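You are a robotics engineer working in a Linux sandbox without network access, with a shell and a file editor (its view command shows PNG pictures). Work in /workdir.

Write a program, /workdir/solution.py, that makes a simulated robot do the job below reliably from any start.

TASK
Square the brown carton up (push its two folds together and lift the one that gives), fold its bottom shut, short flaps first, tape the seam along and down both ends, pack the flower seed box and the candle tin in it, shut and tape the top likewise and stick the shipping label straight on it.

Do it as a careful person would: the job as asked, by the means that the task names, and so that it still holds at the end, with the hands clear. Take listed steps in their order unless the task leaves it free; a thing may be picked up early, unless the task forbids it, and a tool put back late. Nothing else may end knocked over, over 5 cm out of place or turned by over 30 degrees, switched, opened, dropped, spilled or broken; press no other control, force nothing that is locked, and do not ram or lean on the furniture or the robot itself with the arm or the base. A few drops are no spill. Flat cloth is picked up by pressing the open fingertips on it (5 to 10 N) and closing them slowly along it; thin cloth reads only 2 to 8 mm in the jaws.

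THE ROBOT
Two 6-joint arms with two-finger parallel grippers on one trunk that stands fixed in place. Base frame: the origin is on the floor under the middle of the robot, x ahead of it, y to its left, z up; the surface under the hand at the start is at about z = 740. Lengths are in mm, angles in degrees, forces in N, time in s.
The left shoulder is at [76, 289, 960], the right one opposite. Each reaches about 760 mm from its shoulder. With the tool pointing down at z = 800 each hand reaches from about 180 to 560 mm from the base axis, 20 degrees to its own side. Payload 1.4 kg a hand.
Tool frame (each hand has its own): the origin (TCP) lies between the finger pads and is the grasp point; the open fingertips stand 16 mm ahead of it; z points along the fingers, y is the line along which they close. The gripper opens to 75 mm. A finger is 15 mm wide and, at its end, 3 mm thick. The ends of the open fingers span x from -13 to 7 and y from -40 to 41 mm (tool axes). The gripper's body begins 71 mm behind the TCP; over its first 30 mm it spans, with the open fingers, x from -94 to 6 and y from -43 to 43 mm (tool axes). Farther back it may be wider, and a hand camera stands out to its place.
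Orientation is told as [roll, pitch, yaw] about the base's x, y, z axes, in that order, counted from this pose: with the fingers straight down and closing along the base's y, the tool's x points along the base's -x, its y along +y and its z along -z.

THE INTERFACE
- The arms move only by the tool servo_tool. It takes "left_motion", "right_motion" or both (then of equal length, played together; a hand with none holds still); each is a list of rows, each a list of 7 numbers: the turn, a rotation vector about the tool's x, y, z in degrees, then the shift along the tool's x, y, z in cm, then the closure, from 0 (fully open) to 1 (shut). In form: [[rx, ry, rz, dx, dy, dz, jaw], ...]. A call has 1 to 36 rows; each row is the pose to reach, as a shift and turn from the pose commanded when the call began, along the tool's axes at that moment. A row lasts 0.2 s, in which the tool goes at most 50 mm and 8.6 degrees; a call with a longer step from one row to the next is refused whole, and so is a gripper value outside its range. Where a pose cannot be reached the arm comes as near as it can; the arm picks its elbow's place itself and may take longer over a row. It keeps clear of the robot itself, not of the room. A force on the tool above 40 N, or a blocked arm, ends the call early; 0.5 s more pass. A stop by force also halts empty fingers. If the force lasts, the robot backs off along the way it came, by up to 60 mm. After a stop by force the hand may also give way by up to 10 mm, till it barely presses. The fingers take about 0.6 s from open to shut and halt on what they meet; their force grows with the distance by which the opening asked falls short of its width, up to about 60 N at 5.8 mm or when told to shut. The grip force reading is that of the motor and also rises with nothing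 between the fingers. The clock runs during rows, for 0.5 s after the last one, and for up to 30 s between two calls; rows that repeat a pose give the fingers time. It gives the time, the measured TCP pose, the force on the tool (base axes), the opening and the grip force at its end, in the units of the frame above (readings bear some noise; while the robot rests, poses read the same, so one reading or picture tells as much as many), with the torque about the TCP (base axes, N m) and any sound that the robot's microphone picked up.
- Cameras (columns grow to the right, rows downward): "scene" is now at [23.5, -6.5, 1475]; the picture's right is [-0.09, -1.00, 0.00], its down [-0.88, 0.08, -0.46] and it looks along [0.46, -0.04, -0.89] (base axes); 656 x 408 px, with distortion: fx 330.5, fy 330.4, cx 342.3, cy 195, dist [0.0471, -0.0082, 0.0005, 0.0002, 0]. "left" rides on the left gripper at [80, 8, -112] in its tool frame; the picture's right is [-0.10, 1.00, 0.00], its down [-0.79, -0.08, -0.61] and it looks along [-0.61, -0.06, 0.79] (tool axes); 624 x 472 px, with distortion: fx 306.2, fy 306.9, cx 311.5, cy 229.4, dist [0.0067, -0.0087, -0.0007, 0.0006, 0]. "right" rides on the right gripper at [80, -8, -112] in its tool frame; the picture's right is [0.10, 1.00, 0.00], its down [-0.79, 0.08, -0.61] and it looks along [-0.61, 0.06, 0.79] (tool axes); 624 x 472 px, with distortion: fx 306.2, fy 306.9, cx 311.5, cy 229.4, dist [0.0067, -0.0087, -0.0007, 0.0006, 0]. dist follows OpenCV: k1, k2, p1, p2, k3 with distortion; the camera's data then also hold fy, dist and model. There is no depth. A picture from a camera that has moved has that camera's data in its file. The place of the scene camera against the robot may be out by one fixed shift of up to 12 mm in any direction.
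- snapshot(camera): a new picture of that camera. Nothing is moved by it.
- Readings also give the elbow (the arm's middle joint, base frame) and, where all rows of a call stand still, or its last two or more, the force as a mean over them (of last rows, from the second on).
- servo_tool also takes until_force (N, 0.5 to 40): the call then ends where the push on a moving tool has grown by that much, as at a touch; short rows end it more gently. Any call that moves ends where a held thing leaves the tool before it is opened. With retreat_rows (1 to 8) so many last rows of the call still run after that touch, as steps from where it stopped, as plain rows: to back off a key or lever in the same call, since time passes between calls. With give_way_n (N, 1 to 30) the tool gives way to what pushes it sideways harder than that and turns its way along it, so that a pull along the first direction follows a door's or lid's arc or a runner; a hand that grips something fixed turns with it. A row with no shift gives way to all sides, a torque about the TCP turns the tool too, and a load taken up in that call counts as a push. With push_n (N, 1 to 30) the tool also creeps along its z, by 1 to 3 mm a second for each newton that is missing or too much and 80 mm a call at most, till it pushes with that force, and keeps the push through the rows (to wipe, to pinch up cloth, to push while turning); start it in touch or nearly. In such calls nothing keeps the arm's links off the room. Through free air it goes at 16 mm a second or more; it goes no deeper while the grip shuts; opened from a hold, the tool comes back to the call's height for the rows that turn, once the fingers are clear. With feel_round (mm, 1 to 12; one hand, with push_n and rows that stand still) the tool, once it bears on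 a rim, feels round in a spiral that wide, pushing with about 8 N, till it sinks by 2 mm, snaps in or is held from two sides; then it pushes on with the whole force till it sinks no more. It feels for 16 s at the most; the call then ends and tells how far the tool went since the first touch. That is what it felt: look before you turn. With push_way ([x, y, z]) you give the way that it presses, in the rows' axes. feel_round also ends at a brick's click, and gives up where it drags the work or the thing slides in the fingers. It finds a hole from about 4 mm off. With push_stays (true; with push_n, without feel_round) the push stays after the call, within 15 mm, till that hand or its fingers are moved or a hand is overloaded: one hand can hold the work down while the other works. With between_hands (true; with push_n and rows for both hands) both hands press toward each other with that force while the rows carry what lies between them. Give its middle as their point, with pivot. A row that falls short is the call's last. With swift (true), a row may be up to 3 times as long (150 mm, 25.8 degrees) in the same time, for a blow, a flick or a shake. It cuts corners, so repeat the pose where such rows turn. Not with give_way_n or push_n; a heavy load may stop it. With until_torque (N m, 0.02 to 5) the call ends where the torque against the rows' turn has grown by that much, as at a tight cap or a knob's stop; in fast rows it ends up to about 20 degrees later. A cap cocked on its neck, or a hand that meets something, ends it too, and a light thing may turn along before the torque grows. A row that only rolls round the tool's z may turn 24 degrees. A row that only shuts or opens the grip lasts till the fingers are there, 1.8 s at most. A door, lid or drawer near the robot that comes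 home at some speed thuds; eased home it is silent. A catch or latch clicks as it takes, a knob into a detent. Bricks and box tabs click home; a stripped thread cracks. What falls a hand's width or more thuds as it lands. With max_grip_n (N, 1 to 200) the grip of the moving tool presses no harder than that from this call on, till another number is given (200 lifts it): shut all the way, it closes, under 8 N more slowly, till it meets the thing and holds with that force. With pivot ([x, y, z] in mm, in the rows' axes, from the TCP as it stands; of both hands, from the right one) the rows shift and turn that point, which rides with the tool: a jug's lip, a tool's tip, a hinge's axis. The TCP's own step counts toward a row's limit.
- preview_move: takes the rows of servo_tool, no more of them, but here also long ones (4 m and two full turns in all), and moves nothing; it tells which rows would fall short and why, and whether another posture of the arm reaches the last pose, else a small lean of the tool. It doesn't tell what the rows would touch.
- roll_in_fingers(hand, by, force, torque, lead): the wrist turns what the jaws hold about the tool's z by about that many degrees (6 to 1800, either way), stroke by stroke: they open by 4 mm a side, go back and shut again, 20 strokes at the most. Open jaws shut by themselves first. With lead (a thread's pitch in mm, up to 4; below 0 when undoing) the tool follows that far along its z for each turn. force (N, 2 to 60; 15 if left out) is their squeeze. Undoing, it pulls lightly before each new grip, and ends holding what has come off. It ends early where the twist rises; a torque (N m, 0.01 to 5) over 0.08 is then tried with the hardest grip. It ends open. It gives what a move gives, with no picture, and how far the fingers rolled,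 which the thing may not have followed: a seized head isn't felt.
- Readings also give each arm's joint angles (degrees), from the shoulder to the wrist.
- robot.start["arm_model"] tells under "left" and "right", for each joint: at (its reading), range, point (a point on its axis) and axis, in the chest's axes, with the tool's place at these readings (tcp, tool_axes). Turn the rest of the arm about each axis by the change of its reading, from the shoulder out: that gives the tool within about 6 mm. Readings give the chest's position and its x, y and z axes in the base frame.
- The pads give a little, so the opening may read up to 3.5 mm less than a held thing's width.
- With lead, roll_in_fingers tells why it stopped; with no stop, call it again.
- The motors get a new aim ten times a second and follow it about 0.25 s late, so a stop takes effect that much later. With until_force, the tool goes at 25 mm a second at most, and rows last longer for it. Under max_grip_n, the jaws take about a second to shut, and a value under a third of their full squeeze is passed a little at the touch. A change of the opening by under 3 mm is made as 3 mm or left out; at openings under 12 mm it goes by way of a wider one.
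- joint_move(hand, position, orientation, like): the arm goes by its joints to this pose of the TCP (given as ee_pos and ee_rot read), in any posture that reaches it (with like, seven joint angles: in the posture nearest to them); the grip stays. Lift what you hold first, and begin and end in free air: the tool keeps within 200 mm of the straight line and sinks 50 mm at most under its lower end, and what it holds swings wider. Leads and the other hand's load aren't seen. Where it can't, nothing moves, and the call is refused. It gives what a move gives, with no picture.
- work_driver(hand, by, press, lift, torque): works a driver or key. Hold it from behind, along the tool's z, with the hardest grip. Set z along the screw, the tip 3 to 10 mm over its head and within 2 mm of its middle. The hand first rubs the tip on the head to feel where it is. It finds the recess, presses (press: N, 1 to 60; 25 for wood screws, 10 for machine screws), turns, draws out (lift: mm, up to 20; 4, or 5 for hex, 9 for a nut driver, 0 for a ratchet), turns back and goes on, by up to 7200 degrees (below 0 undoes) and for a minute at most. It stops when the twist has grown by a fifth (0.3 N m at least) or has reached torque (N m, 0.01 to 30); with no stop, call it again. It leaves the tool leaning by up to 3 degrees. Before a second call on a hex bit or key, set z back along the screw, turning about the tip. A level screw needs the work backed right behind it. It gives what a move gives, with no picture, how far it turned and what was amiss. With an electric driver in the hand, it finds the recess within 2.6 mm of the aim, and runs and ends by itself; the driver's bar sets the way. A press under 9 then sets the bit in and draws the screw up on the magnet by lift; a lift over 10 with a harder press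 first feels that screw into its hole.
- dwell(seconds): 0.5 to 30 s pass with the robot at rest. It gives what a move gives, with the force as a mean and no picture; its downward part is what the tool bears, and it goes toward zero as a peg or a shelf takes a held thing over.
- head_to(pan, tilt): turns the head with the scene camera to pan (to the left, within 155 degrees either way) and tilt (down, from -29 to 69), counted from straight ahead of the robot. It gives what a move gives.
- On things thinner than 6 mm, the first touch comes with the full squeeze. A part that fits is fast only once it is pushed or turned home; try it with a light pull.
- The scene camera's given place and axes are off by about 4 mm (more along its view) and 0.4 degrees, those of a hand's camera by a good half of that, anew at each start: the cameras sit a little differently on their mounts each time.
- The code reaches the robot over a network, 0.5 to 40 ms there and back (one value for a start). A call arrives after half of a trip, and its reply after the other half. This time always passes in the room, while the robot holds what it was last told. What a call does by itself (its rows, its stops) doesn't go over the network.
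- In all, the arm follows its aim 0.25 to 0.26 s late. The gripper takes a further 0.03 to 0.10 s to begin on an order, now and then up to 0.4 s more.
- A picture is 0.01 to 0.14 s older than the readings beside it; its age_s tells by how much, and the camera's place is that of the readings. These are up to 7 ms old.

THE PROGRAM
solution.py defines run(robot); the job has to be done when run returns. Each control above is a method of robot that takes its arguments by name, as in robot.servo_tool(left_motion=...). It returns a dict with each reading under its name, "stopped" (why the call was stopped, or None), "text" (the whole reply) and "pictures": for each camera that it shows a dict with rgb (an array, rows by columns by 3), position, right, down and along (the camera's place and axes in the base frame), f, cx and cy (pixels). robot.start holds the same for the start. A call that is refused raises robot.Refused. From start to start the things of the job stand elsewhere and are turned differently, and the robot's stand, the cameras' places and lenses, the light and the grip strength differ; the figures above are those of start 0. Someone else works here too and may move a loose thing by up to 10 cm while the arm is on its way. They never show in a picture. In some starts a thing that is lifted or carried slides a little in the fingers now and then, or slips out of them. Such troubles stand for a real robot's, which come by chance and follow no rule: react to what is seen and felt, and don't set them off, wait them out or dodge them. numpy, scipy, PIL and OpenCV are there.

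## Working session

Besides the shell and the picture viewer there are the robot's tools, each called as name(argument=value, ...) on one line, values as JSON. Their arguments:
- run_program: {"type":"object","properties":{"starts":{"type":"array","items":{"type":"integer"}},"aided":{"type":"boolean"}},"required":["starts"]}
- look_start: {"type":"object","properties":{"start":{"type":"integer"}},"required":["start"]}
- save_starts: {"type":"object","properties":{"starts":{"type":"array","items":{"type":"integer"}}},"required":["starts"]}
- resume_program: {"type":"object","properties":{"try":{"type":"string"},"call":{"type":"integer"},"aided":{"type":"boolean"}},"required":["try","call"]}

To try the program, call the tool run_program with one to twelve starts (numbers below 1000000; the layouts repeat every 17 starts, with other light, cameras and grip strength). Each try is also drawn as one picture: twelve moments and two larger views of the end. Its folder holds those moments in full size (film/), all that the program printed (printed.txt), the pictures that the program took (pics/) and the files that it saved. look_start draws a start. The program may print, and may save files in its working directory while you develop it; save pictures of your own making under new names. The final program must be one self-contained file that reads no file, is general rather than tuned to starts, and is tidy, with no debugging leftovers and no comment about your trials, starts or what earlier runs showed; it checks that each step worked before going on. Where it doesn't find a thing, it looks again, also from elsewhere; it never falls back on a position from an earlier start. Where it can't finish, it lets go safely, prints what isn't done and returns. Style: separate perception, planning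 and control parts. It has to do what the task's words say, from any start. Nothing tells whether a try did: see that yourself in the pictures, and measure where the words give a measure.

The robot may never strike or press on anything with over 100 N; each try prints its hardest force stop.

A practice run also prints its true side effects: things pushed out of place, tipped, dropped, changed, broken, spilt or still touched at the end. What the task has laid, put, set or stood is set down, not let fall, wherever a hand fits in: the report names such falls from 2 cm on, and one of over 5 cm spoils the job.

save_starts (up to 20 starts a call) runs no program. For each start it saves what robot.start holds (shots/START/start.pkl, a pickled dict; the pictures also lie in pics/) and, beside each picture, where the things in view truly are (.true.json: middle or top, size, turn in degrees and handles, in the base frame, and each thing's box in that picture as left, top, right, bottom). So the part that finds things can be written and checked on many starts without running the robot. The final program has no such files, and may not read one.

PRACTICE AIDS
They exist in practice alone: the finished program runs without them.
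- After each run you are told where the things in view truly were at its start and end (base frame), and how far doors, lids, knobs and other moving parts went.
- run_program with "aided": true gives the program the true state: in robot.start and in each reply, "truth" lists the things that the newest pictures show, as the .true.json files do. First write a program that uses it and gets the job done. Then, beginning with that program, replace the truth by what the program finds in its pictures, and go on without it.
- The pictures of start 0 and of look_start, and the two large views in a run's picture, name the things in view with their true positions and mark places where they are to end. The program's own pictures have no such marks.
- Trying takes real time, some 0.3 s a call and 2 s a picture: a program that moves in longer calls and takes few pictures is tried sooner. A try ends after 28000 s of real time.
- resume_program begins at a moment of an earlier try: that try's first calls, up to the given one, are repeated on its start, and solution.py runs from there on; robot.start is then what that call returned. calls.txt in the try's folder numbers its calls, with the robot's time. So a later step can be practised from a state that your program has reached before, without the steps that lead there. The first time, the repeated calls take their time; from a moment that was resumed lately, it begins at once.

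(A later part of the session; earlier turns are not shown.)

```bash
cd /workdir; cat src/b_perception.py
```

```text
# ====================================================================================== perception

LONG, SHORT, WALL, CARD = 223.0, 153.0, 101.0, 3.5
SHORT_HINGE, LONG_HINGE, SHORT_TIP, LONG_TIP = 47.0, 50.5, 124.0, 127.0
CLOSED_END = LONG_HINGE + CARD / 2
ROLLER = vec(141, -51, 28)
FEEDER_TOP = 75.0


def sample(image, px, outside=np.nan):
    """Bilinear values of a float image at pixel positions (..., 2)."""
    flat = np.asarray(px, np.float32).reshape(-1, 2)
    grid = np.vstack([flat, np.zeros((-len(flat) % 1024, 2), np.float32)]).reshape(-1, 1024, 2)
    out = cv2.remap(image, grid[..., 0], grid[..., 1], cv2.INTER_LINEAR,
                    borderMode=cv2.BORDER_CONSTANT, borderValue=outside)
    return out.ravel()[:len(flat)].reshape(np.shape(px)[:-1])


class View:
    """A picture with its camera: projects points, casts rays and tells what its pixels look like."""

    def __init__(self, picture, name, tool=None):
        self.name, self.tool = name, tool
        self.rgb = np.ascontiguousarray(picture['rgb'], np.uint8)
        self.K = np.array([[picture['f'], 0, picture['cx']], [0, picture.get('fy', picture['f']), picture['cy']], [0, 0, 1.0]])
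        self.dist = np.array(picture.get('dist', np.zeros(5)), float)
        U, _, Vt = np.linalg.svd(np.column_stack([picture['right'], picture['down'], picture['along']]))
        self.T = self.told = pose(picture['position'], U @ Vt)
        self.smooth = cv2.GaussianBlur(self.rgb.astype(np.float32), (0, 0), 0.7)
        r, g, _ = np.moveaxis(self.smooth, -1, 0)
        self.warm = (r - g) / (r + g + 10)
        self.hidden = np.zeros(self.warm.shape, np.uint8)

    @cached_property
    def tones(self):
        """Redness, blueness and brightness on a log scale, counted from those of the green table."""
        r, g, b = np.moveaxis(np.log(self.smooth + 4), -1, 0)
        tones = np.stack([r - g, b - g, g])
        table = (np.abs(tones[0] + 0.25) < 0.1) & (np.abs(tones[1] + 0.12) < 0.08) & (g > 3.8)
        usual = np.median(tones[:, table], axis=1) if table.sum() > 3000 else vec(-0.24, -0.12, 4.7)
        return (tones - usual[:, None, None]).astype(np.float32)

    @cached_property
    def maps(self):
        """For each kind of surface, from -1 where a pixel is not of it to 1 where it is; 0 where the robot hides it."""
        red, blue, light = self.tones
        brown = 0.35 * red - 0.94 * blue
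        tint = np.hypot(red, blue)
        neutral = 1.6 - np.hypot(red - 0.24, blue - 0.09) / 0.14
        paper = cv2.morphologyEx(light, cv2.MORPH_CLOSE, np.ones((5, 5) if self.name == 'scene' else (9, 9), np.uint8))
        shaded = np.where((light < -1.0) & (red > 0.2), 0.55, 0)
        shares = dict(card=np.maximum(np.minimum(red / 0.45, brown / 0.3), shaded), thing=tint / 0.23, table=1 - tint / 0.23,
                      green=np.minimum(-red / 0.12, -blue / 0.14), yellow=(-blue - 0.2) / 0.8,
                      pale=np.minimum(paper / 0.55, neutral + 0.5), dark=np.minimum(-light / 0.55, neutral + 0.3))
        return {name: np.float32(np.clip(2 * share - 1, -1, 1) * (self.hidden == 0)) for name, share in shares.items()}

    def hide(self, solids):
        for solid in solids:
            ahead = solid[(solid - self.T[:3, 3]) @ self.T[:3, 2] > 20]
            if len(ahead) > 2:
                cv2.fillConvexPoly(self.hidden, cv2.convexHull(self.project(ahead).round().astype(np.int32)), 1)

    def project(self, points, T=None):
        T = self.T if T is None else T
        c = (np.asarray(points, float) - T[:3, 3]) @ T[:3, :3]
        z = np.maximum(c[..., 2], 1.0)
        x, y = c[..., 0] / z, c[..., 1] / z
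        r2 = np.minimum(x * x + y * y, 4.0)
        k1, k2, p1, p2, k3 = self.dist
        g = 1 + r2 * (k1 + r2 * (k2 + r2 * k3))
        xd = x * g + 2 * p1 * x * y + p2 * (r2 + 2 * x * x)
        yd = y * g + p1 * (r2 + 2 * y * y) + 2 * p2 * x * y
        return np.stack([self.K[0, 0] * xd + self.K[0, 2], self.K[1, 1] * yd + self.K[1, 2]], -1)

    def on_level(self, px, height):
        """Where the rays of these pixels are at that height over the table."""
        flat = cv2.undistortPoints(np.asarray(px, float).reshape(-1, 1, 2), self.K, self.dist).reshape(-1, 2)
        rays = np.c_[flat, np.ones(len(flat))] @ self.T[:3, :3].T
        return self.T[:3, 3] + rays * ((TABLE + height - self.T[2, 3]) / np.minimum(rays[:, 2], -1e-3))[:, None]

    def read(self, kind, points):
        return sample(self.maps[kind], self.project(points), 0)

    def blobs(self, kind, height, least):
        """Middles of the patches of one kind that are at least that wide, taken to lie at that height."""
        mask = cv2.morphologyEx((self.maps[kind] > 0).astype(np.uint8), cv2.MORPH_CLOSE, np.ones((5, 5), np.uint8))
        _, _, stats, centres = cv2.connectedComponentsWithStats(mask)
        places = self.on_level(centres, height)
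        widths = np.sqrt(stats[:, cv2.CC_STAT_AREA]) * ((places - self.T[:3, 3]) @ self.T[:3, 2]) / self.K[0, 0]
        near = (np.abs(places[:, 0] - 500) < 350) & (np.abs(places[:, 1]) < 850)
        return places[1:][((widths > least) & near)[1:]]

    def normals(self, points, along, outward, T):
        """Pixel positions of edge points and the unit normals of their edges in the picture."""
        p = self.project(points, T)
        t = self.project(points + along, T) - p
        n = np.c_[t[:, 1], -t[:, 0]] / (np.linalg.norm(t, axis=1)[:, None] + 1e-9)
        return p, n * np.sign(((self.project(points + outward, T) - p) * n).sum(1))[:, None]

    def card_edges(self, p, n, reach):
        """Where brown card meets the green table along each normal; and which were found."""
        s = np.arange(-reach - 2.5, reach + 2.6, 0.5)
        warm = np.nan_to_num(sample(self.warm, p[:, None] + n[:, None] * s[:, None]))
        fall = (warm[:, 4:-6] - warm[:, 6:-4]) * ((warm[:, :-10] > 0.04) & (warm[:, 10:] < -0.05))
        weight = np.maximum(fall, 0) * (np.abs(np.arange(fall.shape[1]) - fall.argmax(1)[:, None]) <= 3)
        off = (weight * s[5:-5]).sum(1) / np.maximum(weight.sum(1), 1e-9)
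        return p + n * off[:, None], fall.max(1) > 0.02


# Shapes: each gives, for the kinds of surface that it shows, convex solids in a frame on the table.

def carton_solids(corner=90.0, upper=(0, 0, 0, 0), lower=(0, 0, 0, 0)):
    """Walls and flaps about the carton's middle, x along its long side; flaps from the +x wall on, to the left."""
    s, c = sincos(corner)
    along, across = LONG / 2 * X, SHORT / 2 * vec(c, s, 0)
    posts = [along - across, along + across, across - along, -along - across]
    solids = []
    for i in range(4):
        a, b = posts[i], posts[(i + 1) % 4]
        way = unit(b - a)
        out = vec(way[1], -way[0], 0)
        hinge, tip = (LONG_HINGE, LONG_TIP) if i % 2 else (SHORT_HINGE, SHORT_TIP)
        solids.append(np.array([p + z * Z + t * out for p in (a, b) for z in (-hinge, hinge) for t in (-CARD / 2, CARD / 2)]))
        for sign, angle in ((1, upper[i]), (-1, lower[i])):
            sine, cosine = sincos(angle)
            reach, face = sign * cosine * Z - sine * out, sign * sine * Z + cosine * out
            solids.append(np.array([p + sign * hinge * Z + r * reach + t * face for p in (a + 3 * way, b - 3 * way)
                                    for r in (0, tip - hinge) for t in (-CARD / 2, CARD / 2)]))
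    return solids


def flat_shape():
    return dict(card=[corners((-110, -126, 0), (260, 126, 10))])


def lying_shape(corner=90.0):
    """The open tube on a long wall; the frame lies under that wall's middle, x along the tube."""
    s, c = sincos(corner)
    middle = pose((0, -SHORT / 2 * c, (SHORT * s + CARD) / 2), np.column_stack([-Y, Z, -X]))
    return dict(card=[apply(middle, solid) for solid in carton_solids(corner)])


def standing_shape(taped):
    """The carton with its tube upright, on open flaps or on its taped bottom; x along the seam."""
    def shape(corner=90.0, short=0.0, left=0.0, right=0.0):
        solids = carton_solids(corner, (short, left, short, right), (90,) * 4 if taped else (0,) * 4)
        return dict(card=[solid + (CLOSED_END if taped else LONG_TIP) * Z for solid in solids])
    return shape


def tumbled_shape():
    """The carton on an end wall, its open top toward -x; the frame lies under that wall's middle."""
    middle = pose((0, 0, (LONG + CARD) / 2), np.column_stack([Z, Y, -X]))
    return dict(card=[apply(middle, solid) for solid in carton_solids(90, (0,) * 4, (90,) * 4)])


def box_shape():
    return dict(thing=[corners((-42.5, -21, 0), (42.5, 21, 40))], green=[corners((-42.5, -21, 39), (42.5, 21, 40))])


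def tin_shape():
    return dict(thing=[cylinder(0, 0, 27.5, 0, 42)], yellow=[cylinder(0, 0, 25, 41, 42)])


def gun_shape():
    """The tape gun on its side, x from the handle to the roller."""
    handle, roll = corners((-153, -27, 16), (-25, -6, 42)), cylinder(39, 8, 54.5, 5, 53)
    return dict(thing=[handle, roll, cylinder(*ROLLER[:2], 12, 2, 54)], card=[roll],
                green=[handle, cylinder(39, 8, 33, 53, 54)])


def label_shape(height):
    return lambda: dict(pale=[corners((-57, -38, height), (57, 38, height))])


def feeder_shape():
    """The label on its feeder, in the label's frame; it overhangs toward -x."""
    return dict(pale=label_shape(FEEDER_TOP)()['pale'], thing=[corners((-33, -60, 0), (85, 60, FEEDER_TOP))],
                dark=[corners((-30, side * 41, FEEDER_TOP), (85, side * 60, FEEDER_TOP)) for side in (-1, 1)])


class Match:
    """Scores a shape against a part of a picture."""

    def __init__(self, view, shape, frame, margin):
        self.view = view
        layers = shape()
        points = apply(frame, np.vstack([solid for solids in layers.values() for solid in solids]))
        px = view.project(np.vstack([points + margin * d for d in (X, -X, Y, -Y)]))
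        size = vec(*view.warm.shape[::-1])
        self.low = np.clip(px.min(0), 0, size - 8)
        span = np.clip(px.max(0), self.low + 7, size - 1) - self.low
        self.zoom = min(4.0, 420 / span.max())
        warp = np.c_[self.zoom * np.eye(2), -self.zoom * self.low]
        size = tuple(int(n) for n in span * self.zoom)
        self.maps = {kind: cv2.warpAffine(view.maps[kind], warp, size) for kind in layers}

    def masks(self, layers, frame):
        for kind, solids in layers.items():
            mask = np.zeros(self.maps[kind].shape, np.uint8)
            px = (self.view.project(apply(frame, np.vstack(solids))) - self.low) * self.zoom * 16
            for outline in np.split(px.clip(-1e6, 1e6).astype(np.int32), np.cumsum([len(s) for s in solids[:-1]])):
                cv2.fillConvexPoly(mask, cv2.convexHull(outline), 1, shift=4)
            yield self.maps[kind], mask

    def score(self, layers, frame):
        return sum(cv2.mean(image, mask)[0] * cv2.countNonZero(mask) for image, mask in self.masks(layers, frame))

    def share_seen(self, layers, frame):
        image, mask = next(self.masks(layers, frame))
        return np.count_nonzero(image[mask > 0]) / max(cv2.countNonZero(mask), 1)

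    def quality(self, layers, frame):
        """Near 1 where the shape's first layer is filled and the picture shows no more of that kind round it."""
        inside, rims = [], []
        for image, mask in self.masks(layers, frame):
            rim = cv2.dilate(mask, np.ones((15, 15), np.uint8)) - cv2.dilate(mask, np.ones((5, 5), np.uint8))
            seen = (image != 0).astype(np.uint8)
            enough = cv2.countNonZero(mask & seen) > 0.3 * max(cv2.countNonZero(mask), 50)
            inside.append(cv2.mean(image, mask & seen)[0] if enough else -1)
            rims.append(cv2.mean(image, rim & seen)[0])
        return 0.5 * inside[0] + 0.2 * np.mean(inside) - 0.3 * rims[0]


class Seen:
    """A shape as it was found: its frame, its other parameters and how well it fits."""

    def __init__(self, frame, extra, quality):
        self.frame, self.extra, self.quality = frame, extra, quality


def refine(view, shape, frame, extra=(), spread=(), margin=40.0):
    """Fits a shape's place on the table, and its other parameters, from a guess nearby."""
    start, scale = np.r_[0.0, 0.0, 0.0, extra], np.r_[8.0, 8.0, 5.0, spread]
    match = Match(view, lambda: shape(*extra), frame, margin)
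    fixed = shape(*extra)
    weight = 0.001 * max(match.score(fixed, frame), 1.0)

    def state(y):
        x = start + y * scale
        return shape(*x[3:]) if len(extra) else fixed, frame @ pose((x[0], x[1], 0), rz(x[2]))

    y = np.zeros(len(start))
    for width in (1.5, -0.5):
        y = minimize(lambda y: weight * (y[3:] @ y[3:]) - match.score(*state(y)), y, method='Nelder-Mead',
                     options=dict(initial_simplex=y + np.vstack([0 * y, width * np.eye(len(y))]),
                                  xatol=0.03, fatol=np.inf, maxfev=60 * len(y))).x
    return Seen(state(y)[1], (start + y * scale)[3:], match.quality(*state(y)))


def probes(solids):
    """Points spread through convex solids."""
    points = []
    for solid in solids:
        outer = solid[::len(solid) // 8]
        between = (outer + np.roll(outer, 3, 0)) / 2
        points += [solid.mean(0) + share * (p - solid.mean(0)) for p, share in ((outer, 0.85), (outer, 0.45), (between, 0.8))]
    return np.vstack(points)


def search(view, shape, frames, extra=(), spread=()):
    """The best fit of a shape, starting from the most promising of these frames."""
    layers = shape(*extra)
    frames = np.array(frames).reshape(-1, 4, 4)
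    if not len(frames):
        return Seen(None, extra, -1.0)
    scores = sum(view.read(kind, probes(solids) @ frames[:, :3, :3].transpose(0, 2, 1) + frames[:, None, :3, 3]).mean(1)
                 for kind, solids in layers.items())
    tries = []
    for i in np.argsort(-scores)[:400]:
        if len(tries) < 3 and all(apart(frames[i], frame, 60) > 35 for frame in tries):
            tries.append(frames[i])
    fits = [refine(view, lambda: layers, frame).frame for frame in tries]
    best = max(fits, key=lambda frame: Match(view, lambda: layers, frame, 40).quality(layers, frame))
    return refine(view, shape, best, extra, spread)


def around(places, reach, step, yaws):
    """Frames on the table in a grid round each place."""
    k = np.arange(-reach, reach + 1, step)
    turns = [on_table(0, 0, yaw) for yaw in yaws]
    return [shift(p[0] + x, p[1] + y, 0) @ turn for p in places for x in k for y in k for turn in turns]


def find_box(view):
    return search(view, box_shape, around(view.blobs('green', 40, 30), 8, 8, range(0, 180, 15)))


def find_tin(view):
    return search(view, tin_shape, around(view.blobs('yellow', 36, 22), 8, 8, [0]))


def find_gun(view):
    cores = around(view.blobs('green', 54, 35), 6, 6, range(-90, 91, 6))
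    return search(view, gun_shape, [frame @ shift(-39, -8, 0) for frame in cores])


def find_feeder(view):
    return search(view, feeder_shape, around(view.blobs('dark', 60, 40), 60, 10, range(-60, 61, 12)))


def find_roller(view, empty, gun):
    """How far the upright gun's roller is from where that frame puts it, or None; empty is the same view without it."""
    view.hidden |= (cv2.dilate(empty.maps['card'], np.ones((3, 3))) > 0) & (np.abs(view.tones - empty.tones).max(0) < 0.22)
    roller = apply(gun, ROLLER)
    sight = pose(roller, aim(roller - view.T[:3, 3], gun[:3, 2]))
    tape = [np.vstack([cylinder(*ROLLER[:2], 12, 5, 53), cylinder(115, -15, 1, 5, 53)]), gun_shape()['card'][0]]
    layers = dict(card=[apply(inv(sight) @ gun, solid) for solid in tape])
    match = Match(view, lambda: layers, sight, 50)
    frames = [sight @ shift(x, y, 0) for x in range(-40, 41, 5) for y in range(-25, 26, 5)]
    seen = refine(view, lambda: layers, max(frames, key=lambda frame: match.score(layers, frame)))
    return seen.frame[:3, 3] - roller if seen.quality > 0.3 else None


def find_poster(view):
    """The frame under the middle of the leaning poster's foot, or None."""
    xs, ys = np.arange(450, 1000, 4.0), np.arange(-700, 300, 4.0)
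    pale = view.read('pale', np.stack(np.broadcast_arrays(xs[:, None], ys[None], TABLE), -1)) > -0.2
    pale = ndimage.binary_opening(ndimage.binary_closing(pale, np.ones((4, 4))), np.ones((3, 36)))
    foot = np.where(pale.any(0), xs[pale.argmax(0)], 2000.0)
    lines = [(x, yaw) for x in xs[xs < foot.min() + 70] for yaw in range(-20, 21)]
    hits = [np.abs(foot - x + math.tan(math.radians(yaw)) * (ys + 150)) < 5 for x, yaw in lines]
    on = max(hits, key=np.sum, default=np.zeros(len(ys), bool))
    if on.sum() < 35:
        return None
    slope, x = np.polyfit(ys[on], foot[on], 1)
    y = (ys[on].min() + ys[on].max()) / 2
    return on_table(x + slope * y, y, -math.degrees(math.atan(slope)))


def tape_length(view, carton, top):
    """How far the tape is seen to run from the far end of the seam, along it and on down the near wall."""
    red, blue, _ = view.tones
    way = np.arange(8.0, LONG + 70, 4)
    middle = np.c_[np.maximum(LONG / 2 - way, -LONG / 2 - 2), 0 * way, top - np.maximum(way - LONG, 0)]
    on, off = (sample(0.35 * red - 0.94 * blue, view.project(apply(carton, middle[:, None] + np.outer(ys, Y))))
               for ys in ((-10, -6, 6, 10), (-52, -44, 44, 52)))
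    bare = ndimage.binary_opening(~(np.median(on, 1) > np.median(off, 1) + 0.06), np.ones(4))
    return way[np.argmax(np.r_[bare[:-1], True])] - 2


class TableMap:
    """How far each place on the table is from its edge and from anything that stands on it."""
    CELL, LOW = 5.0, vec(100, -900)

    def __init__(self, view, ignored):
        xs, ys = np.arange(self.LOW[0], 950, self.CELL), np.arange(self.LOW[1], 700, self.CELL)
        grid = np.stack(np.broadcast_arrays(xs[:, None], ys[None], TABLE), -1)
        bare = cv2.blur(view.read('table', grid), (3, 3)) > 0
        cover = np.zeros(view.warm.shape, np.uint8)
        for solid in ignored:
            cv2.fillConvexPoly(cover, cv2.convexHull(view.project(solid).round().astype(np.int32)), 1)
        cover = cv2.dilate(cover, np.ones((9, 9), np.uint8)).astype(np.float32)
        top = cv2.convexHull(cv2.findNonZero(ndimage.binary_opening(bare, iterations=3).astype(np.uint8)))
        within = cv2.fillConvexPoly(np.zeros(bare.shape, np.uint8), top, 1) > 0
        free = (bare | (sample(cover, view.project(grid), 0) > 0.5)) & within
        self.free = ndimage.distance_transform_edt(free) * self.CELL
        self.inside = ndimage.distance_transform_edt(within) * self.CELL

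    def look_up(self, field, points):
        index = (np.asarray(points, float)[..., :2] - self.LOW) / self.CELL
        return ndimage.map_coordinates(field, np.moveaxis(index, -1, 0), order=1)

    def room(self, points):
        return self.look_up(self.free, points)

    def from_edge(self, points):
        return self.look_up(self.inside, points)


# The flat carton is the target by which the arms and the cameras are calibrated.

def flat_outline():
    """Edge points of the flat carton in its own frame: upper layer, lower layer, direction, outward."""
    left, right = -108.5, 258.5
    sides = [((left + 3, -SHORT_TIP, 7.5), (36, -SHORT_TIP, 11)), ((46, -LONG_TIP, 12.5), (right - 3, -LONG_TIP, 12.5)),
             ((right, 4 - LONG_TIP, 12.5), (right, -56, 12.5)), ((right + 4, -45, 12), (right + 4, 45, 12)),
             ((right, 56, 12.5), (right, LONG_TIP - 4, 12.5)), ((right - 3, LONG_TIP, 12.5), (46, LONG_TIP, 12.5)),
             ((36, SHORT_TIP, 11), (left + 3, SHORT_TIP, 7.5)), ((left, LONG_TIP - 4, 7), (left, 56, 7)),
             ((left - 3.5, 45, 7), (left - 3.5, -45, 7)), ((left, -56, 7), (left, 4 - LONG_TIP, 7))]
    upper, along = [], []
    for a, b in sides:
        n = round(math.dist(a, b) / 10)
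        upper += list(np.linspace(a, b, n))
        along += [unit(np.subtract(b, a))] * n
    upper, along = np.array(upper), np.array(along)
    lower = upper.copy()
    lower[:, 2] = 5 * np.clip((upper[:, 0] - 110) / 150, 0, 1)
    ends = np.abs(along[:, 0]) > 0.9
    lower[ends, 1] = np.sign(upper[ends, 1]) * np.where(upper[ends, 0] < 110, LONG_TIP, SHORT_TIP)
    return upper, lower, along, np.cross(along, Z)


FLAT = flat_outline()


def flat_edges(view, camera, carton, reach):
    upper, _, along, outward = FLAT
    R = carton[:3, :3]
    p, n = view.normals(apply(carton, upper), along @ R.T, outward @ R.T, camera)
    found, ok = view.card_edges(p, n, reach)
    return found[ok], n[ok], ok


def flat_misfit(view, camera, carton, edges):
    found, n, ok = edges
    return np.maximum(*[((view.project(apply(carton, layer[ok]), camera) - found) * n).sum(1) for layer in FLAT[:2]])


def find_flat_carton(view):
    """The flat carton: its frame lies under the lower long wall's middle, x toward the fold that lifts."""
    middles = around([(450, -180)], 300, 15, range(-150, -29, 6))
    seen = search(view, flat_shape, [frame @ shift(-75, 0, 0) for frame in middles])
    x = place_of(facing(seen.frame @ shift(75, 0, 0), -90) @ shift(-75, 0, 0))
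    for reach in (6, 3) if seen.quality > 0.5 else ():
        edges = flat_edges(view, view.T, on_table(*x), reach)
        if len(edges[0]) > 30:
            x = least_squares(lambda y: flat_misfit(view, view.T, on_table(*y), edges), x, loss='cauchy').x
    return Seen(on_table(*x), (), seen.quality)


FINGERTIPS = np.array([(2.5, -38.6, 14), (2.5, 38.6, 14)])


def find_fingertips(views):
    """Pixel positions of the open fingertips, which stay put in a hand's pictures; None if they are not clear."""
    grey = np.max([view.smooth.mean(-1) for view in views], 0)
    k = np.arange(-16, 16.1, 0.25)
    tips = []
    for expected in views[0].project(apply(views[0].tool, FINGERTIPS), views[0].told):
        grid = np.stack(np.meshgrid(k, k), -1) + expected
        patch = sample(grey, grid)
        _, labels = cv2.connectedComponents((patch < np.percentile(patch, (3, 60)).mean()).astype(np.uint8))
        if not labels[-1].any():
            return None
        finger = grid[labels == np.bincount(labels[-1][labels[-1] > 0]).argmax()]
        tips.append(finger[:400].mean(0))
    return np.array(tips)


class Calibration:
    """Joint offsets, tool lengths and the cameras' mounts, from pictures of the flat carton."""
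    ARM = [2.5] * 6 + [2.0, 2.0, 4.0, 0.25, 0.25, 0.25] + [2.0]
    SPREAD = np.array(ARM + ARM + [8, 8, 10, 0.4, 0.4, 0.4])
    USUAL_LENGTH = -3.5

    def __init__(self, models):
        self.models = models
        self.x = np.zeros(len(self.SPREAD))
        self.batches, self.tips = [], {}

    def part(self, hand, x=None):
        """One arm's joint offsets, its camera's shift and turn, and its tool's extra length."""
        part = (self.x if x is None else x)[13 * HANDS.index(hand):]
        return part[:6], part[6:12], part[12] + self.USUAL_LENGTH

    def camera(self, view, x=None):
        x = self.x if x is None else x
        if view.name == 'scene':
            return nudge(view.told, x[26:32])
        offset, mount, length = self.part(view.name, x)
        model = self.models[view.name]
        return nudge(model.fk(model.ik(view.tool) + offset) @ shift(0, 0, length) @ inv(view.tool) @ view.told, mount)

    def add(self, views, carton):
        """Takes in pictures of the carton at one place; gives that place and the median misfit in pixels."""
        self.batches, self.tips = [list(batch) for batch in self.batches], dict(self.tips)
        for hand in HANDS:
            own = [view for view in views if view.name == hand]
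            tips = find_fingertips(own) if len(own) > 2 else None
            if tips is not None:
                self.tips[hand] = own[0], tips
        self.batches.append([views, place_of(carton), [self.own_edges(view, carton) for view in views]])
        scale = np.r_[self.SPREAD, [30, 30, 5] * len(self.batches)]
        y = np.r_[self.x / self.SPREAD, np.zeros(3 * len(self.batches))]
        for blur in (5.0, 1.5, 1.0):
            y = least_squares(lambda y: np.r_[self.residual(y * scale, blur), y], y, max_nfev=10).x
            self.x, moves = (y * scale)[:32], (y * scale)[32:].reshape(-1, 3)
            carton = on_table(*(self.batches[-1][1] + moves[-1]))
            self.batches[-1][2] = [flat_edges(view, self.camera(view), carton, 3 + 1.5 * blur) for view in views]
        misfits = self.misfits(y * scale)[-len(views):]
        for batch, move in zip(self.batches, moves):
            batch[1] = batch[1] + move
        return carton, np.median([np.median(np.abs(r)) if len(r) > 15 else 9.0 for r in misfits])

    def misfits(self, x):
        return [flat_misfit(view, self.camera(view, x), on_table(*(place + move)), found)
                for (views, place, edges), move in zip(self.batches, x[32:].reshape(-1, 3))
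                for view, found in zip(views, edges)]

    def residual(self, x, blur):
        r = np.concatenate(self.misfits(x))
        tips = [(view.project(apply(view.tool, FINGERTIPS), nudge(view.told, self.part(hand, x)[1])) - px).ravel() / 0.8
                for hand, (view, px) in self.tips.items()]
        return np.concatenate([np.sign(r) * blur * np.sqrt(np.log1p((r / blur) ** 2)) / 3] + tips)

    def own_edges(self, view, carton):
        """The carton's outline in one picture, found with that camera's place left free."""
        camera, six = self.camera(view), np.zeros(6)
        for reach in (8, 4) if view.name == 'scene' else (50, 30, 15, 8, 5):
            edges = flat_edges(view, nudge(camera, six), carton, reach)
            six = least_squares(lambda y: np.r_[flat_misfit(view, nudge(camera, y), carton, edges), y / [20, 20, 20, 4, 4, 4]],
                                six, loss='cauchy', f_scale=reach / 8, max_nfev=10).x
        return edges
```

```bash
cd /workdir; cat src/c_planning.py
```

```text
# ======================================================================================== planning

FINGER = ((16, -4, 3), (0, -20, 7), (-18, -40, 13), (-35, -60, 19), (-55, -80, 26), (-72, -90, 28))
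NOTHING = np.zeros((0, 4))
SHUT_TOP = {False: LONG_TIP + CLOSED_END, True: 2 * CLOSED_END + 1}


def hand_balls(gap):
    """Balls (x, y, z, radius) in the tool frame that cover the hand."""
    balls = []
    for (z, back, thick), side in product(FINGER, (-1, 1)):
        balls += [(x, side * (gap + thick) / 2, z - 1, 1) for x in np.linspace(back, 6, 2 - back // 35)[1:-1]]
        balls += [(x, side * (gap / 2 + t), z - 1, 1) for x in (back, 6) for t in (0, thick)]
    balls += [(x, y, z, 2) for x in (-92, -44, 4) for y in (-41, 0, 41) for z in (-74, -92)]
    balls += [(-44, 0, z, 33) for z in (-110, -140)]
    balls += [(x, 0, -115, 10) for x in (5, 25, 45, 65)] + [(88, y, -116, 17) for y in (-6, 6)]
    return np.array(balls, float)


def arm_balls(model, q, balls):
    """Centres and radii of the balls that cover a tool and, last, its arm, for joint angles (..., 6)."""
    T, joints = model.chain(q)
    tool = np.einsum('...ij,nj->...ni', T[..., :3, :3], balls[:, :3]) + T[..., None, :3, 3]
    weights, radii = [], []
    for link, shares, radius in ((0, (0.4, 0.7, 1), 55), (1, (0.25, 0.5, 0.75, 1), 45), (2, (0.5, 1), 42)):
        weights += [np.eye(4)[link] * (1 - s) + np.eye(4)[link + 1] * s for s in shares]
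        radii += [radius] * len(shares)
    return np.concatenate([tool, np.array(weights) @ joints], -2), np.r_[balls[:, 3], radii]


def arm_solids(model, q, gap, carried, own):
    """Convex solids that cover what a camera sees of an arm; own tells that it is this hand's camera."""
    T, joints = model.chain(q)
    solids = [np.array([(x, side * (gap / 2 + t), z + 2) for z, back, thick in FINGER for x in (back - 2, 9) for t in (-2, thick + 2)])
              for side in (-1, 1)]
    solids.append(corners((-97, -max(46, gap / 2 + 31), -95), (9, max(46, gap / 2 + 31), -68)))
    if own:
        return [apply(T, solid) for solid in solids]
    solids += [corners((-80, -36, -170), (-8, 36, -92)), corners((0, -24, -134), (106, 24, -98))]
    solids += [corners(ball[:3] - ball[3], ball[:3] + ball[3]) for ball in carried]
    cube = corners((-42,) * 3, (42,) * 3)
    return [apply(T, solid) for solid in solids] + [np.vstack([a + cube, b + cube]) for a, b in zip(joints, joints[1:])]


class Block:
    """A box-shaped obstacle between two corners given in its frame."""

    def __init__(self, frame, low, high, tool_only=False):
        self.back = inv(frame @ shift(*(vec(*low) + vec(*high)) / 2))
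        self.half = np.abs(vec(*high) - vec(*low)) / 2
        self.tool_only = tool_only

    def distance(self, points):
        d = np.abs(apply(self.back, points)) - self.half
        return np.linalg.norm(np.maximum(d, 0), axis=-1) + np.minimum(d.max(-1), 0)


class OtherArm:
    """An arm as an obstacle for the other one."""
    tool_only = False

    def __init__(self, model, q, gap, carried):
        balls = [(x, side * (gap / 2 + y), z, r) for side in (-1, 1)
                 for x, y, z, r in ((-3, 2, 4, 14), (-15, 5, -25, 25), (-55, 8, -62, 36), (-15, 8, -65, 32))]
        balls += [(-44, 0, -105, 45), (-44, 0, -140, 36), (20, 0, -115, 14), (50, 0, -115, 14), (88, 0, -116, 25), *carried]
        self.centres, self.radii = arm_balls(model, q, np.array(balls, float))

    def distance(self, points):
        square = (points ** 2).sum(-1)[..., None] - 2 * points @ self.centres.T + (self.centres ** 2).sum(-1)
        return (np.sqrt(np.maximum(square, 0)) - self.radii).min(-1)


BODY = [Block(BASE, (-150, -1000, 0), (148, 1000, 934), True), Block(BASE, (-100, -80, 900), (60, 80, 1550))]
TABLE_TOP = Block(BASE, (150, -1000, 600), (1000, 1000, TABLE))
LOW_THINGS = Block(BASE, (150, -1000, 600), (1000, 1000, TABLE + 85))


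def poster_blocks(frame):
    """The leaning poster and the parcels that stand beside it."""
    return [Block(frame @ pose((0, 0, 0), ry(28)), (0, -220, 0), (300, 220, 320)),
            Block(frame, (-10, 300, 0), (300, 900, 130)), Block(frame, (-10, -900, 0), (300, -300, 200))]


def feeder_blocks(frame):
    return [Block(frame, (-33, -60, 0), (85, 60, FEEDER_TOP)), Block(frame, (-57, -38, FEEDER_TOP - 3), (0, 38, FEEDER_TOP + 1))]


def gun_blocks(frame):
    return [Block(frame, (-153, -27, 0), (-25, -6, 42)), Block(frame, (70, -63, 0), (153, 0, 56)),
            *[Block(frame @ pose((39, 8, 0), rz(turn)), (-53, -15, 0), (53, 15, 55)) for turn in range(0, 180, 30)]]


def carton_block(frame, height):
    return Block(frame, (-115, -80, 0), (115, 80, height))


def clearances(model, q, balls, obstacles):
    """Distance of an arm from each obstacle (last axis), for joint angles (..., 6)."""
    centres, radii = arm_balls(model, q, balls)
    counts = [len(balls) if o.tool_only else None for o in obstacles]
    return np.stack([(o.distance(centres[..., :n, :]) - radii[:n]).min(-1) for o, n in zip(obstacles, counts)], -1)


def comfort(arm, poses, balls, obstacles):
    """How well an arm takes poses (..., 4, 4): the least of its joints' margin in degrees and its clearance in mm."""
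    q = arm.model.ik(poses)
    return np.minimum(arm.model.margin(q - arm.offset), clearances(arm.model, q, balls, obstacles).min(-1))


def best_of(arm, options, costs, gap, obstacles, enough=10.0):
    """Index and comfort of the best among lists of poses; a cost weighs like a degree or mm of comfort."""
    ease = comfort(arm, np.array(options), hand_balls(gap), obstacles).min(-1)
    best = int(np.argmax(np.minimum(ease, enough) + 2 * np.minimum(ease, 2) - np.asarray(costs, float)))
    return best, ease[best]


def find_route(arm, q0, q1, balls, obstacles, margin):
    """Joint angles of a free way from q0 to q1 and by how much it misses the margin; a cross-entropy search."""
    model = arm.model
    ends = np.minimum(clearances(model, np.array([q0, q1]), balls, obstacles) - 1, margin)
    places = model.fk(np.array([q0, q1]))[:, :3, 3]
    knots = vec(0, 0.12, 0.37, 0.63, 0.88, 1)
    spread = np.array([np.interp(np.linspace(0, 1, 33), knots, w) for w in np.eye(6)]).T
    straight = q0 + knots[:, None] * (q1 - q0)
    low, high = model.lo + arm.offset + 4, model.hi + arm.offset - 4

    def judge(ways):
        q = spread @ ways
        away = np.linalg.norm(model.fk(q)[..., None, :3, 3] - places, axis=-1)
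        need = np.minimum((ends + 0.25 * away[..., None]).min(-2), margin)
        short = np.maximum(need - clearances(model, q, balls, obstacles), 0).max(-1)
        return short.max(-1), np.sqrt((np.diff(ways, axis=-2) ** 2).sum((-1, -2))) + 4 * short.sum(-1) + 10 * short.max(-1)

    best, (miss, _) = straight, judge(straight)
    random = np.random.default_rng(0)
    for width in (12, 25, 40):
        mean, sigma = straight[1:-1], np.full((4, 6), float(width))
        for turn in range(12):
            if miss < 2 and (turn == 0 or turn > 4):
                break
            noise = 0.7 * random.normal(size=(30, 4, 6)) + 0.7 * random.normal(size=(30, 1, 6))
            ways = np.repeat(straight[None], 30, 0)
            ways[:, 1:-1] = np.clip(mean + sigma * noise, low, high)
            ways[0] = best
            misses, costs = judge(ways)
            order = np.argsort(costs)[:6]
            best, miss = ways[order[0]], misses[order[0]]
            mean, sigma = ways[order, 1:-1].mean(0), 0.5 * sigma + 0.5 * ways[order, 1:-1].std(0)
    return best, miss


def rows_along(model, way, step, turn):
    """Tool poses, one a row, along a way given by joint angles."""
    fine = np.concatenate([np.linspace(a, b, 20, endpoint=False) for a, b in zip(way, way[1:])] + [way[-1:]])
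    T = model.fk(fine)
    turned = np.degrees(np.linalg.norm(np.diff(T[:, :3, :3], axis=0), axis=(1, 2)) / math.sqrt(2))
    effort = np.maximum(np.linalg.norm(np.diff(T[:, :3, 3], axis=0), axis=1) / step, turned / turn)
    effort = np.r_[0, np.cumsum(np.maximum(effort, np.abs(np.diff(fine, axis=0)).max(1) / (1.3 * turn)) + 1e-6)]
    shares = np.linspace(0, 1, math.ceil(1.15 * effort[-1]) + 2)[1:]
    marks = effort[-1] * (shares - 0.08 * np.sin(2 * math.pi * shares))
    return list(model.fk(np.column_stack([np.interp(marks, effort, column) for column in fine.T])))


# Poses of the hands for each piece of work, in the frame of the thing that is worked on.

PARK = dict(left=pose((230, 400, 990), from_rpy((0, -5, 20))), right=pose((200, -520, 990), from_rpy((0, -5, -50))))
CAMERA, SIGHT = vec(80, 0, -112), unit((-0.3, 0, 0.95))


def dipped(heading, pitch, roll=0.0):
    """Tool axes that point along a heading and down by pitch, the camera on the lower side."""
    return rz(heading) @ ry(pitch) @ aim(X, -Z) @ rz(roll)


def fingertip(frame, point, R):
    """The pose that puts the tip of the shut fingers at a point of a frame."""
    return frame @ pose(np.asarray(point, float) - R @ vec(1.5, 0, 15), R)


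def pad(frame, point, R, y):
    """The pose that puts the end of the finger pad that stands at y in the tool at a point of a frame."""
    return frame @ pose(np.asarray(point, float) - R @ vec(1.5, y, 15.5), R)


def heading_from(arm, point):
    return math.degrees(math.atan2(point[1] - arm.model.foot[1], point[0] - arm.model.foot[0]))


def viewing_poses(arm, target, obstacles, count, distances=(250, 400)):
    """Poses, as different as can be, from which a hand's camera looks at a point without the arm being stretched."""
    random = np.random.default_rng(count)
    heading = heading_from(arm, target)
    poses = []
    for turn, pitch, roll, distance in random.uniform((-60, 45, -80, distances[0]), (60, 88, 80, distances[1]), (600, 4)):
        R = dipped(heading + turn, pitch, roll)
        poses.append(pose(target - distance * R @ SIGHT - R @ CAMERA, R))
    poses = np.array(poses)
    q = arm.model.ik(poses)
    ease = np.minimum(arm.model.margin(q), clearances(arm.model, q, hand_balls(OPENING), obstacles).min(-1) / 4)
    ease = np.minimum(ease, q[:, 2] - 50)
    good = np.argsort(-ease)[:max(3 * count, int((ease > 9).sum()))]
    marks = q[good] * (1.5, 1, 1, 0.5, 1, 0.5)
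    chosen = [0]
    while len(chosen) < count:
        chosen.append(int(np.linalg.norm(marks[:, None] - marks[chosen], axis=-1).min(1).argmax()))
    return list(poses[good[sorted(chosen, key=lambda i: marks[i, 0])]])


def drag_pose(arm, flat, spot, height, pitch):
    point = apply(flat, (*spot, height))
    return fingertip(BASE, point, dipped(heading_from(arm, point), pitch))


def stop_pose(flat, u, z, style):
    """The left fingertip as a stop at the fold that stays down."""
    tilt, heading, v = style
    s, c = sincos(tilt)
    return fingertip(flat, (u, v, z), rz(heading) @ aim((s, 0, -c), -Y))


def lift_pose(flat, u, z, tilt=45.0):
    """The right fingertips at the fold that lifts."""
    s, c = sincos(tilt)
    return fingertip(flat, (u, 0, z), aim(rz(-15) @ (-s, 0, -c), rz(-5) @ -Y))


def arc_pose(flat, angle, radius, out=5.0):
    """The right fingertips on the rising wall; past the upright they stand steeper."""
    s, c = sincos(angle)
    return lift_pose(flat, 110 + radius * c + out * s, CARD + radius * s - out * c, min(45, 72 - 0.3 * angle))


class Tipping:
    """Tips a carton whose open end faces the robot onto its far end, by the upper flap."""

    def __init__(self, frame, goal, far, height):
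        self.frame, self.far, self.height = frame, far, height
        self.end = goal @ shift(-far - height / 2, 0, 0)

    def before(self, depth, lift):
        return self.frame @ pose((-51 - depth, 0, self.height + lift), ry(24) @ aim(X, -Y))

    def at(self, share):
        frame = blend(self.frame, self.end, share)
        hinge = apply(frame @ pose((self.far, 0, 0), ry(90 * share)), (-51 - self.far, 0, self.height))
        R = frame[:3, :3] @ ry(24 + 61 * share)
        return pose(hinge - 51 * R @ X + 2 * share * Z, R @ aim(X, -Y))


class Folding:
    """Two facing flaps, each pushed by a finger's pad; the frame's y runs across their hinges."""

    def __init__(self, carton, short, upright):
        self.short = short
        self.frame = facing(carton @ spin(90 if short else 0), 0)
        self.half = 110.0 if short else 75.0
        self.hinge = (CLOSED_END if upright else LONG_TIP) + (SHORT_HINGE if short else LONG_HINGE)
        self.end = 158.0 if short else 88.0

    def gap(self, angle):
        return np.interp(angle, (68, 85), (32 if self.short else 26, 10))

    def at(self, hand, angle):
        s, c = sincos(angle)
        side, radius = SIDE[hand], np.interp(angle, (35, 75), (54 if self.short else 60, 48))
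        across = self.half - radius * s + 4 * c - np.interp(angle, (90, 150), (0, 3))
        R = rx(-side * np.interp(angle, (0, 80, 110, 150), (12, 28, 25, 3))) @ dipped(0, 70 if self.short else 58)
        return pad(self.frame, (-8, side * across, self.hinge + radius * c + 4 * s), R, side * self.gap(angle) / 2)

    def ready(self, hand):
        return shift(0, 0, 35) @ self.at(hand, -15)

    def key_poses(self, hand):
        return [self.ready(hand)] + [self.at(hand, a) for a in np.linspace(-12, self.end, 6)]


def flap_grips(upright):
    """Grips from above on the standing long flaps, in the carton's frame."""
    height = (CLOSED_END if upright else LONG_TIP) + LONG_HINGE + 56
    return [pose((0, side * SHORT / 2, height), dipped(heading, pitch))
            for side, heading, pitch in product((-1, 1), (0, 180), (60, 70, 80, 90))]


def tumble_pose(carton, hand, x, z, tilt, out=0.0):
    """A pad on a long wall, about which the carton swings from its open flaps onto its end."""
    side = SIDE[hand]
    R = ry(np.interp(tilt, (35, 80), (42, 82))) @ rz(-side * 42) @ aim(X, -Z)
    return pad(carton, (x, side * (78.3 + out), z), R, side * OPENING / 2)


TUMBLE = ((-88, 140, 38), (-88, 180, 48), (-88, 220, 62), (-80, 245, 75), (-20, 235, 80), (25, 210, 80), (25, 197, 80))

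GUN_GRIP = pose((-52, -16.5, 22), dipped(0, 55))
GUN_BALLS = np.array([(x, -16.5, 29, 18) for x in (-140, -115, -90)] + [(105, -30, 29, 32), (141, -51, 15, 16), (141, -51, 43, 16)]
                     + [(39 + 30 * sincos(a)[0], 8 + 30 * sincos(a)[1], 29, 34) for a in range(0, 360, 60)], float)


def carried_balls(grip, balls):
    """Balls given in a thing's frame, in the frame of the tool that holds it with this grip."""
    return np.c_[apply(inv(grip), balls[:, :3]), balls[:, 3]]


def gun_pose(carton, grip, x, z, slope, y=0.0):
    """The gun upright in the plane of the seam, its roller at (x, y, z) and its handle sloping up toward the robot."""
    R = ry(slope) @ rx(90)
    return carton @ pose(vec(x, y, z) - R @ ROLLER, R) @ grip


def slid_grip(grip, aside):
    """The grip that explains a roller which is that far to the side, half by a shift and half by a turn in the fingers."""
    turn = pose((0, 0, 0), ry(-math.degrees(aside / 2 / (ROLLER[0] - grip[0, 3]))))
    return inv(shift(*grip[:3, 3] + aside / 2 * Z) @ turn @ shift(*-grip[:3, 3])) @ grip


def straddle_pose(carton, x, z, heading=-35.0, pitch=45.0, y=0.0):
    """The open left hand with a fingertip on each long flap."""
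    return fingertip(carton, (x, y, z), dipped(heading, pitch))


FAR_SLOPE, NEAR_SLOPE = 70.0, 44.0


def top_slope(x):
    return np.interp(x, (-76, -56, 56, 112), (NEAR_SLOPE + 3, NEAR_SLOPE + 5, FAR_SLOPE - 4, FAR_SLOPE))


def taping_key_poses(carton, upright):
    top = SHUT_TOP[upright]
    right = [(138, top - 50, FAR_SLOPE), (127, top + 16, FAR_SLOPE), (56, top + 9, top_slope(56)), (-56, top + 9, top_slope(-56)),
             (-133, top + 16, NEAR_SLOPE), (-123, top - 58, NEAR_SLOPE), (-135, top - 55, NEAR_SLOPE + 10)]
    return dict(right=[gun_pose(carton, GUN_GRIP, *p) for p in right],
                left=[straddle_pose(carton, -20, top + 70), straddle_pose(carton, -20, top), straddle_pose(carton, 58, top, -65, 40)])


def reach_in(frame, u, v, z, lean, roll):
    """A hand from above that closes along the frame's y; it leans toward -x, and then toward -y."""
    return frame @ pose((u, v, z), rx(roll) @ ry(-lean) @ aim(-Z, -X))


class Item:
    """A thing to be packed: how it is found and held, and its way into the carton."""

    def __init__(self, name, shape, find, size, headings, force, off_middle, way):
        self.name, self.shape, self.find, self.size = name, shape, find, size
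        self.headings, self.force, self.off_middle, self.way = headings, force, off_middle, way
        self.lean = way[-1][3]
        self.frame, self.packed = None, False

    def block(self):
        return Block(self.frame, (-self.size[0] / 2, -self.size[1] / 2, 0), (self.size[0] / 2, self.size[1] / 2, self.size[2]))

    def grips(self, leans, rolls):
        """Grips in the thing's frame, with their lean and roll."""
        return [(reach_in(spin(heading), self.off_middle, 0, 32, lean, roll), lean, roll)
                for heading, lean, roll in product(self.headings, leans, rolls)]

    def balls(self):
        reach = (self.size[0] - self.size[1]) / 2
        return np.array([(x, 0, 21, self.size[1] / 2 + 6) for x in (-reach, 0, reach)])


def make_items():
    """Both go side by side into the carton's middle, where the short flaps can be bent down past them."""
    box = [(14, 15, 240, 28, 4), (14, 18, 170, 16, 8), (14, 24, 125, 10, 12), (16, 33, 85, 8, 18), (17, 42, 43, 8, 19)]
    tin = [(14, -5, 240, 26, 0), (14, -10, 170, 16, -1), (15, -15, 120, 11, -4), (17, -18, 85, 9, -6), (17, -18, 39, 8, -6)]
    return [Item('flower seed box', box_shape, find_box, (85, 42, 40), (0, 180), 12, 12, box),
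            Item('candle tin', tin_shape, find_tin, (55, 55, 42), range(0, 360, 15), 15, 0, tin)]


def above(grip):
    """The pose from which a grip is looked at and made."""
    return shift(0, 0, 25) @ grip @ shift(0, 0, -52)


def label_pose(frame, x, z, pitch, camera_side):
    """A hand that closes up and down, at a point of a frame under the label's near edge."""
    return frame @ pose((x, 0, z), ry(pitch) @ aim(X, camera_side * Y))


def choose_place(arms, table, obstacles, preferred, yaws, footprint, key_poses):
    """The place on the table where the carton has room and both arms reach what is to be done there."""
    steps = np.array(list(product(range(-60, 61, 10), range(-80, 81, 10), yaws)), float)
    frames = np.array([on_table(*(preferred + step)) for step in steps])
    points = np.einsum('fij,nj->fni', frames[:, :3, :3], footprint) + frames[:, None, :3, 3]
    edge = table.from_edge(points)
    inland = np.where(table.room(points) < edge - 6, table.room(points), 99)
    worth = 2 * np.minimum(inland - 22, 0).min(1) + 40 * (np.mean(edge > 0, 1) - 1) - np.linalg.norm(steps * (0.05, 0.04, 0.1), axis=1)
    for hand, poses, balls in key_poses:
        ease = comfort(arms[hand], frames[:, None] @ np.array(poses), balls, obstacles).min(1)
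        worth += np.minimum(ease, 8) + 3 * np.minimum(ease, 3)
    return frames[worth.argmax()]


def patch(low, high):
    """Points on the table that fill a rectangle."""
    xs, ys = (np.linspace(a, b, int((b - a) / 25) + 2) for a, b in zip(low, high))
    return np.array([(x, y, 0) for x in xs for y in ys])


class Places:
    """Where the carton is to be for each piece of work."""

    def __init__(self, arms, table, obstacles, items):
        def choose(preferred, yaws, footprint, *key_poses):
            return choose_place(arms, table, obstacles, vec(*preferred), yaws, footprint, key_poses)

        def folding(yaw, short, upright):
            fold = Folding(spin(yaw), short, upright)
            return [(hand, [spin(-yaw) @ T for T in fold.key_poses(hand)], hand_balls(30)) for hand in HANDS]

        def taping(upright):
            poses = taping_key_poses(BASE, upright)
            return [('left', poses['left'], hand_balls(OPENING)),
                    ('right', poses['right'], np.vstack([hand_balls(21), carried_balls(GUN_GRIP, GUN_BALLS)]))]

        carton = patch((-115, -80), (115, 80))
        lifting = [lift_pose(BASE, 280, 0), arc_pose(BASE, 90, 143), arc_pose(BASE, 137, 143)]
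        self.flat = choose((405, -115, -90), range(-20, 21, 5), np.vstack([patch((-112, -127), (262, 127)), patch((-150, -20), (295, 20))]),
                           ('right', lifting, hand_balls(7)), ('left', [stop_pose(BASE, -150, 3, (40, 15, -10))], hand_balls(0)))
        self.bottom_across = choose((400, -125, -90), (0,), carton, *folding(-90, True, False))
        self.bottom_along = choose((410, -130, 0), (0,), carton, *folding(0, False, False), *taping(False),
                                   *[(hand, [tumble_pose(BASE, hand, *p) for p in TUMBLE], hand_balls(OPENING)) for hand in HANDS])
        self.top_across = choose((385, -70, -90), (-8, 0, 8), carton, *folding(-90, True, True),
                                 ('left', [reach_in(BASE, *p) for item in items for p in item.way], hand_balls(50)))
        self.top_along = choose((420, -110, 0), range(0, 21, 4), carton, *folding(0, False, True), *taping(True))
        self.busy_to = max(self.flat[1, 3] + 250, self.top_across[1, 3] + 185)
```

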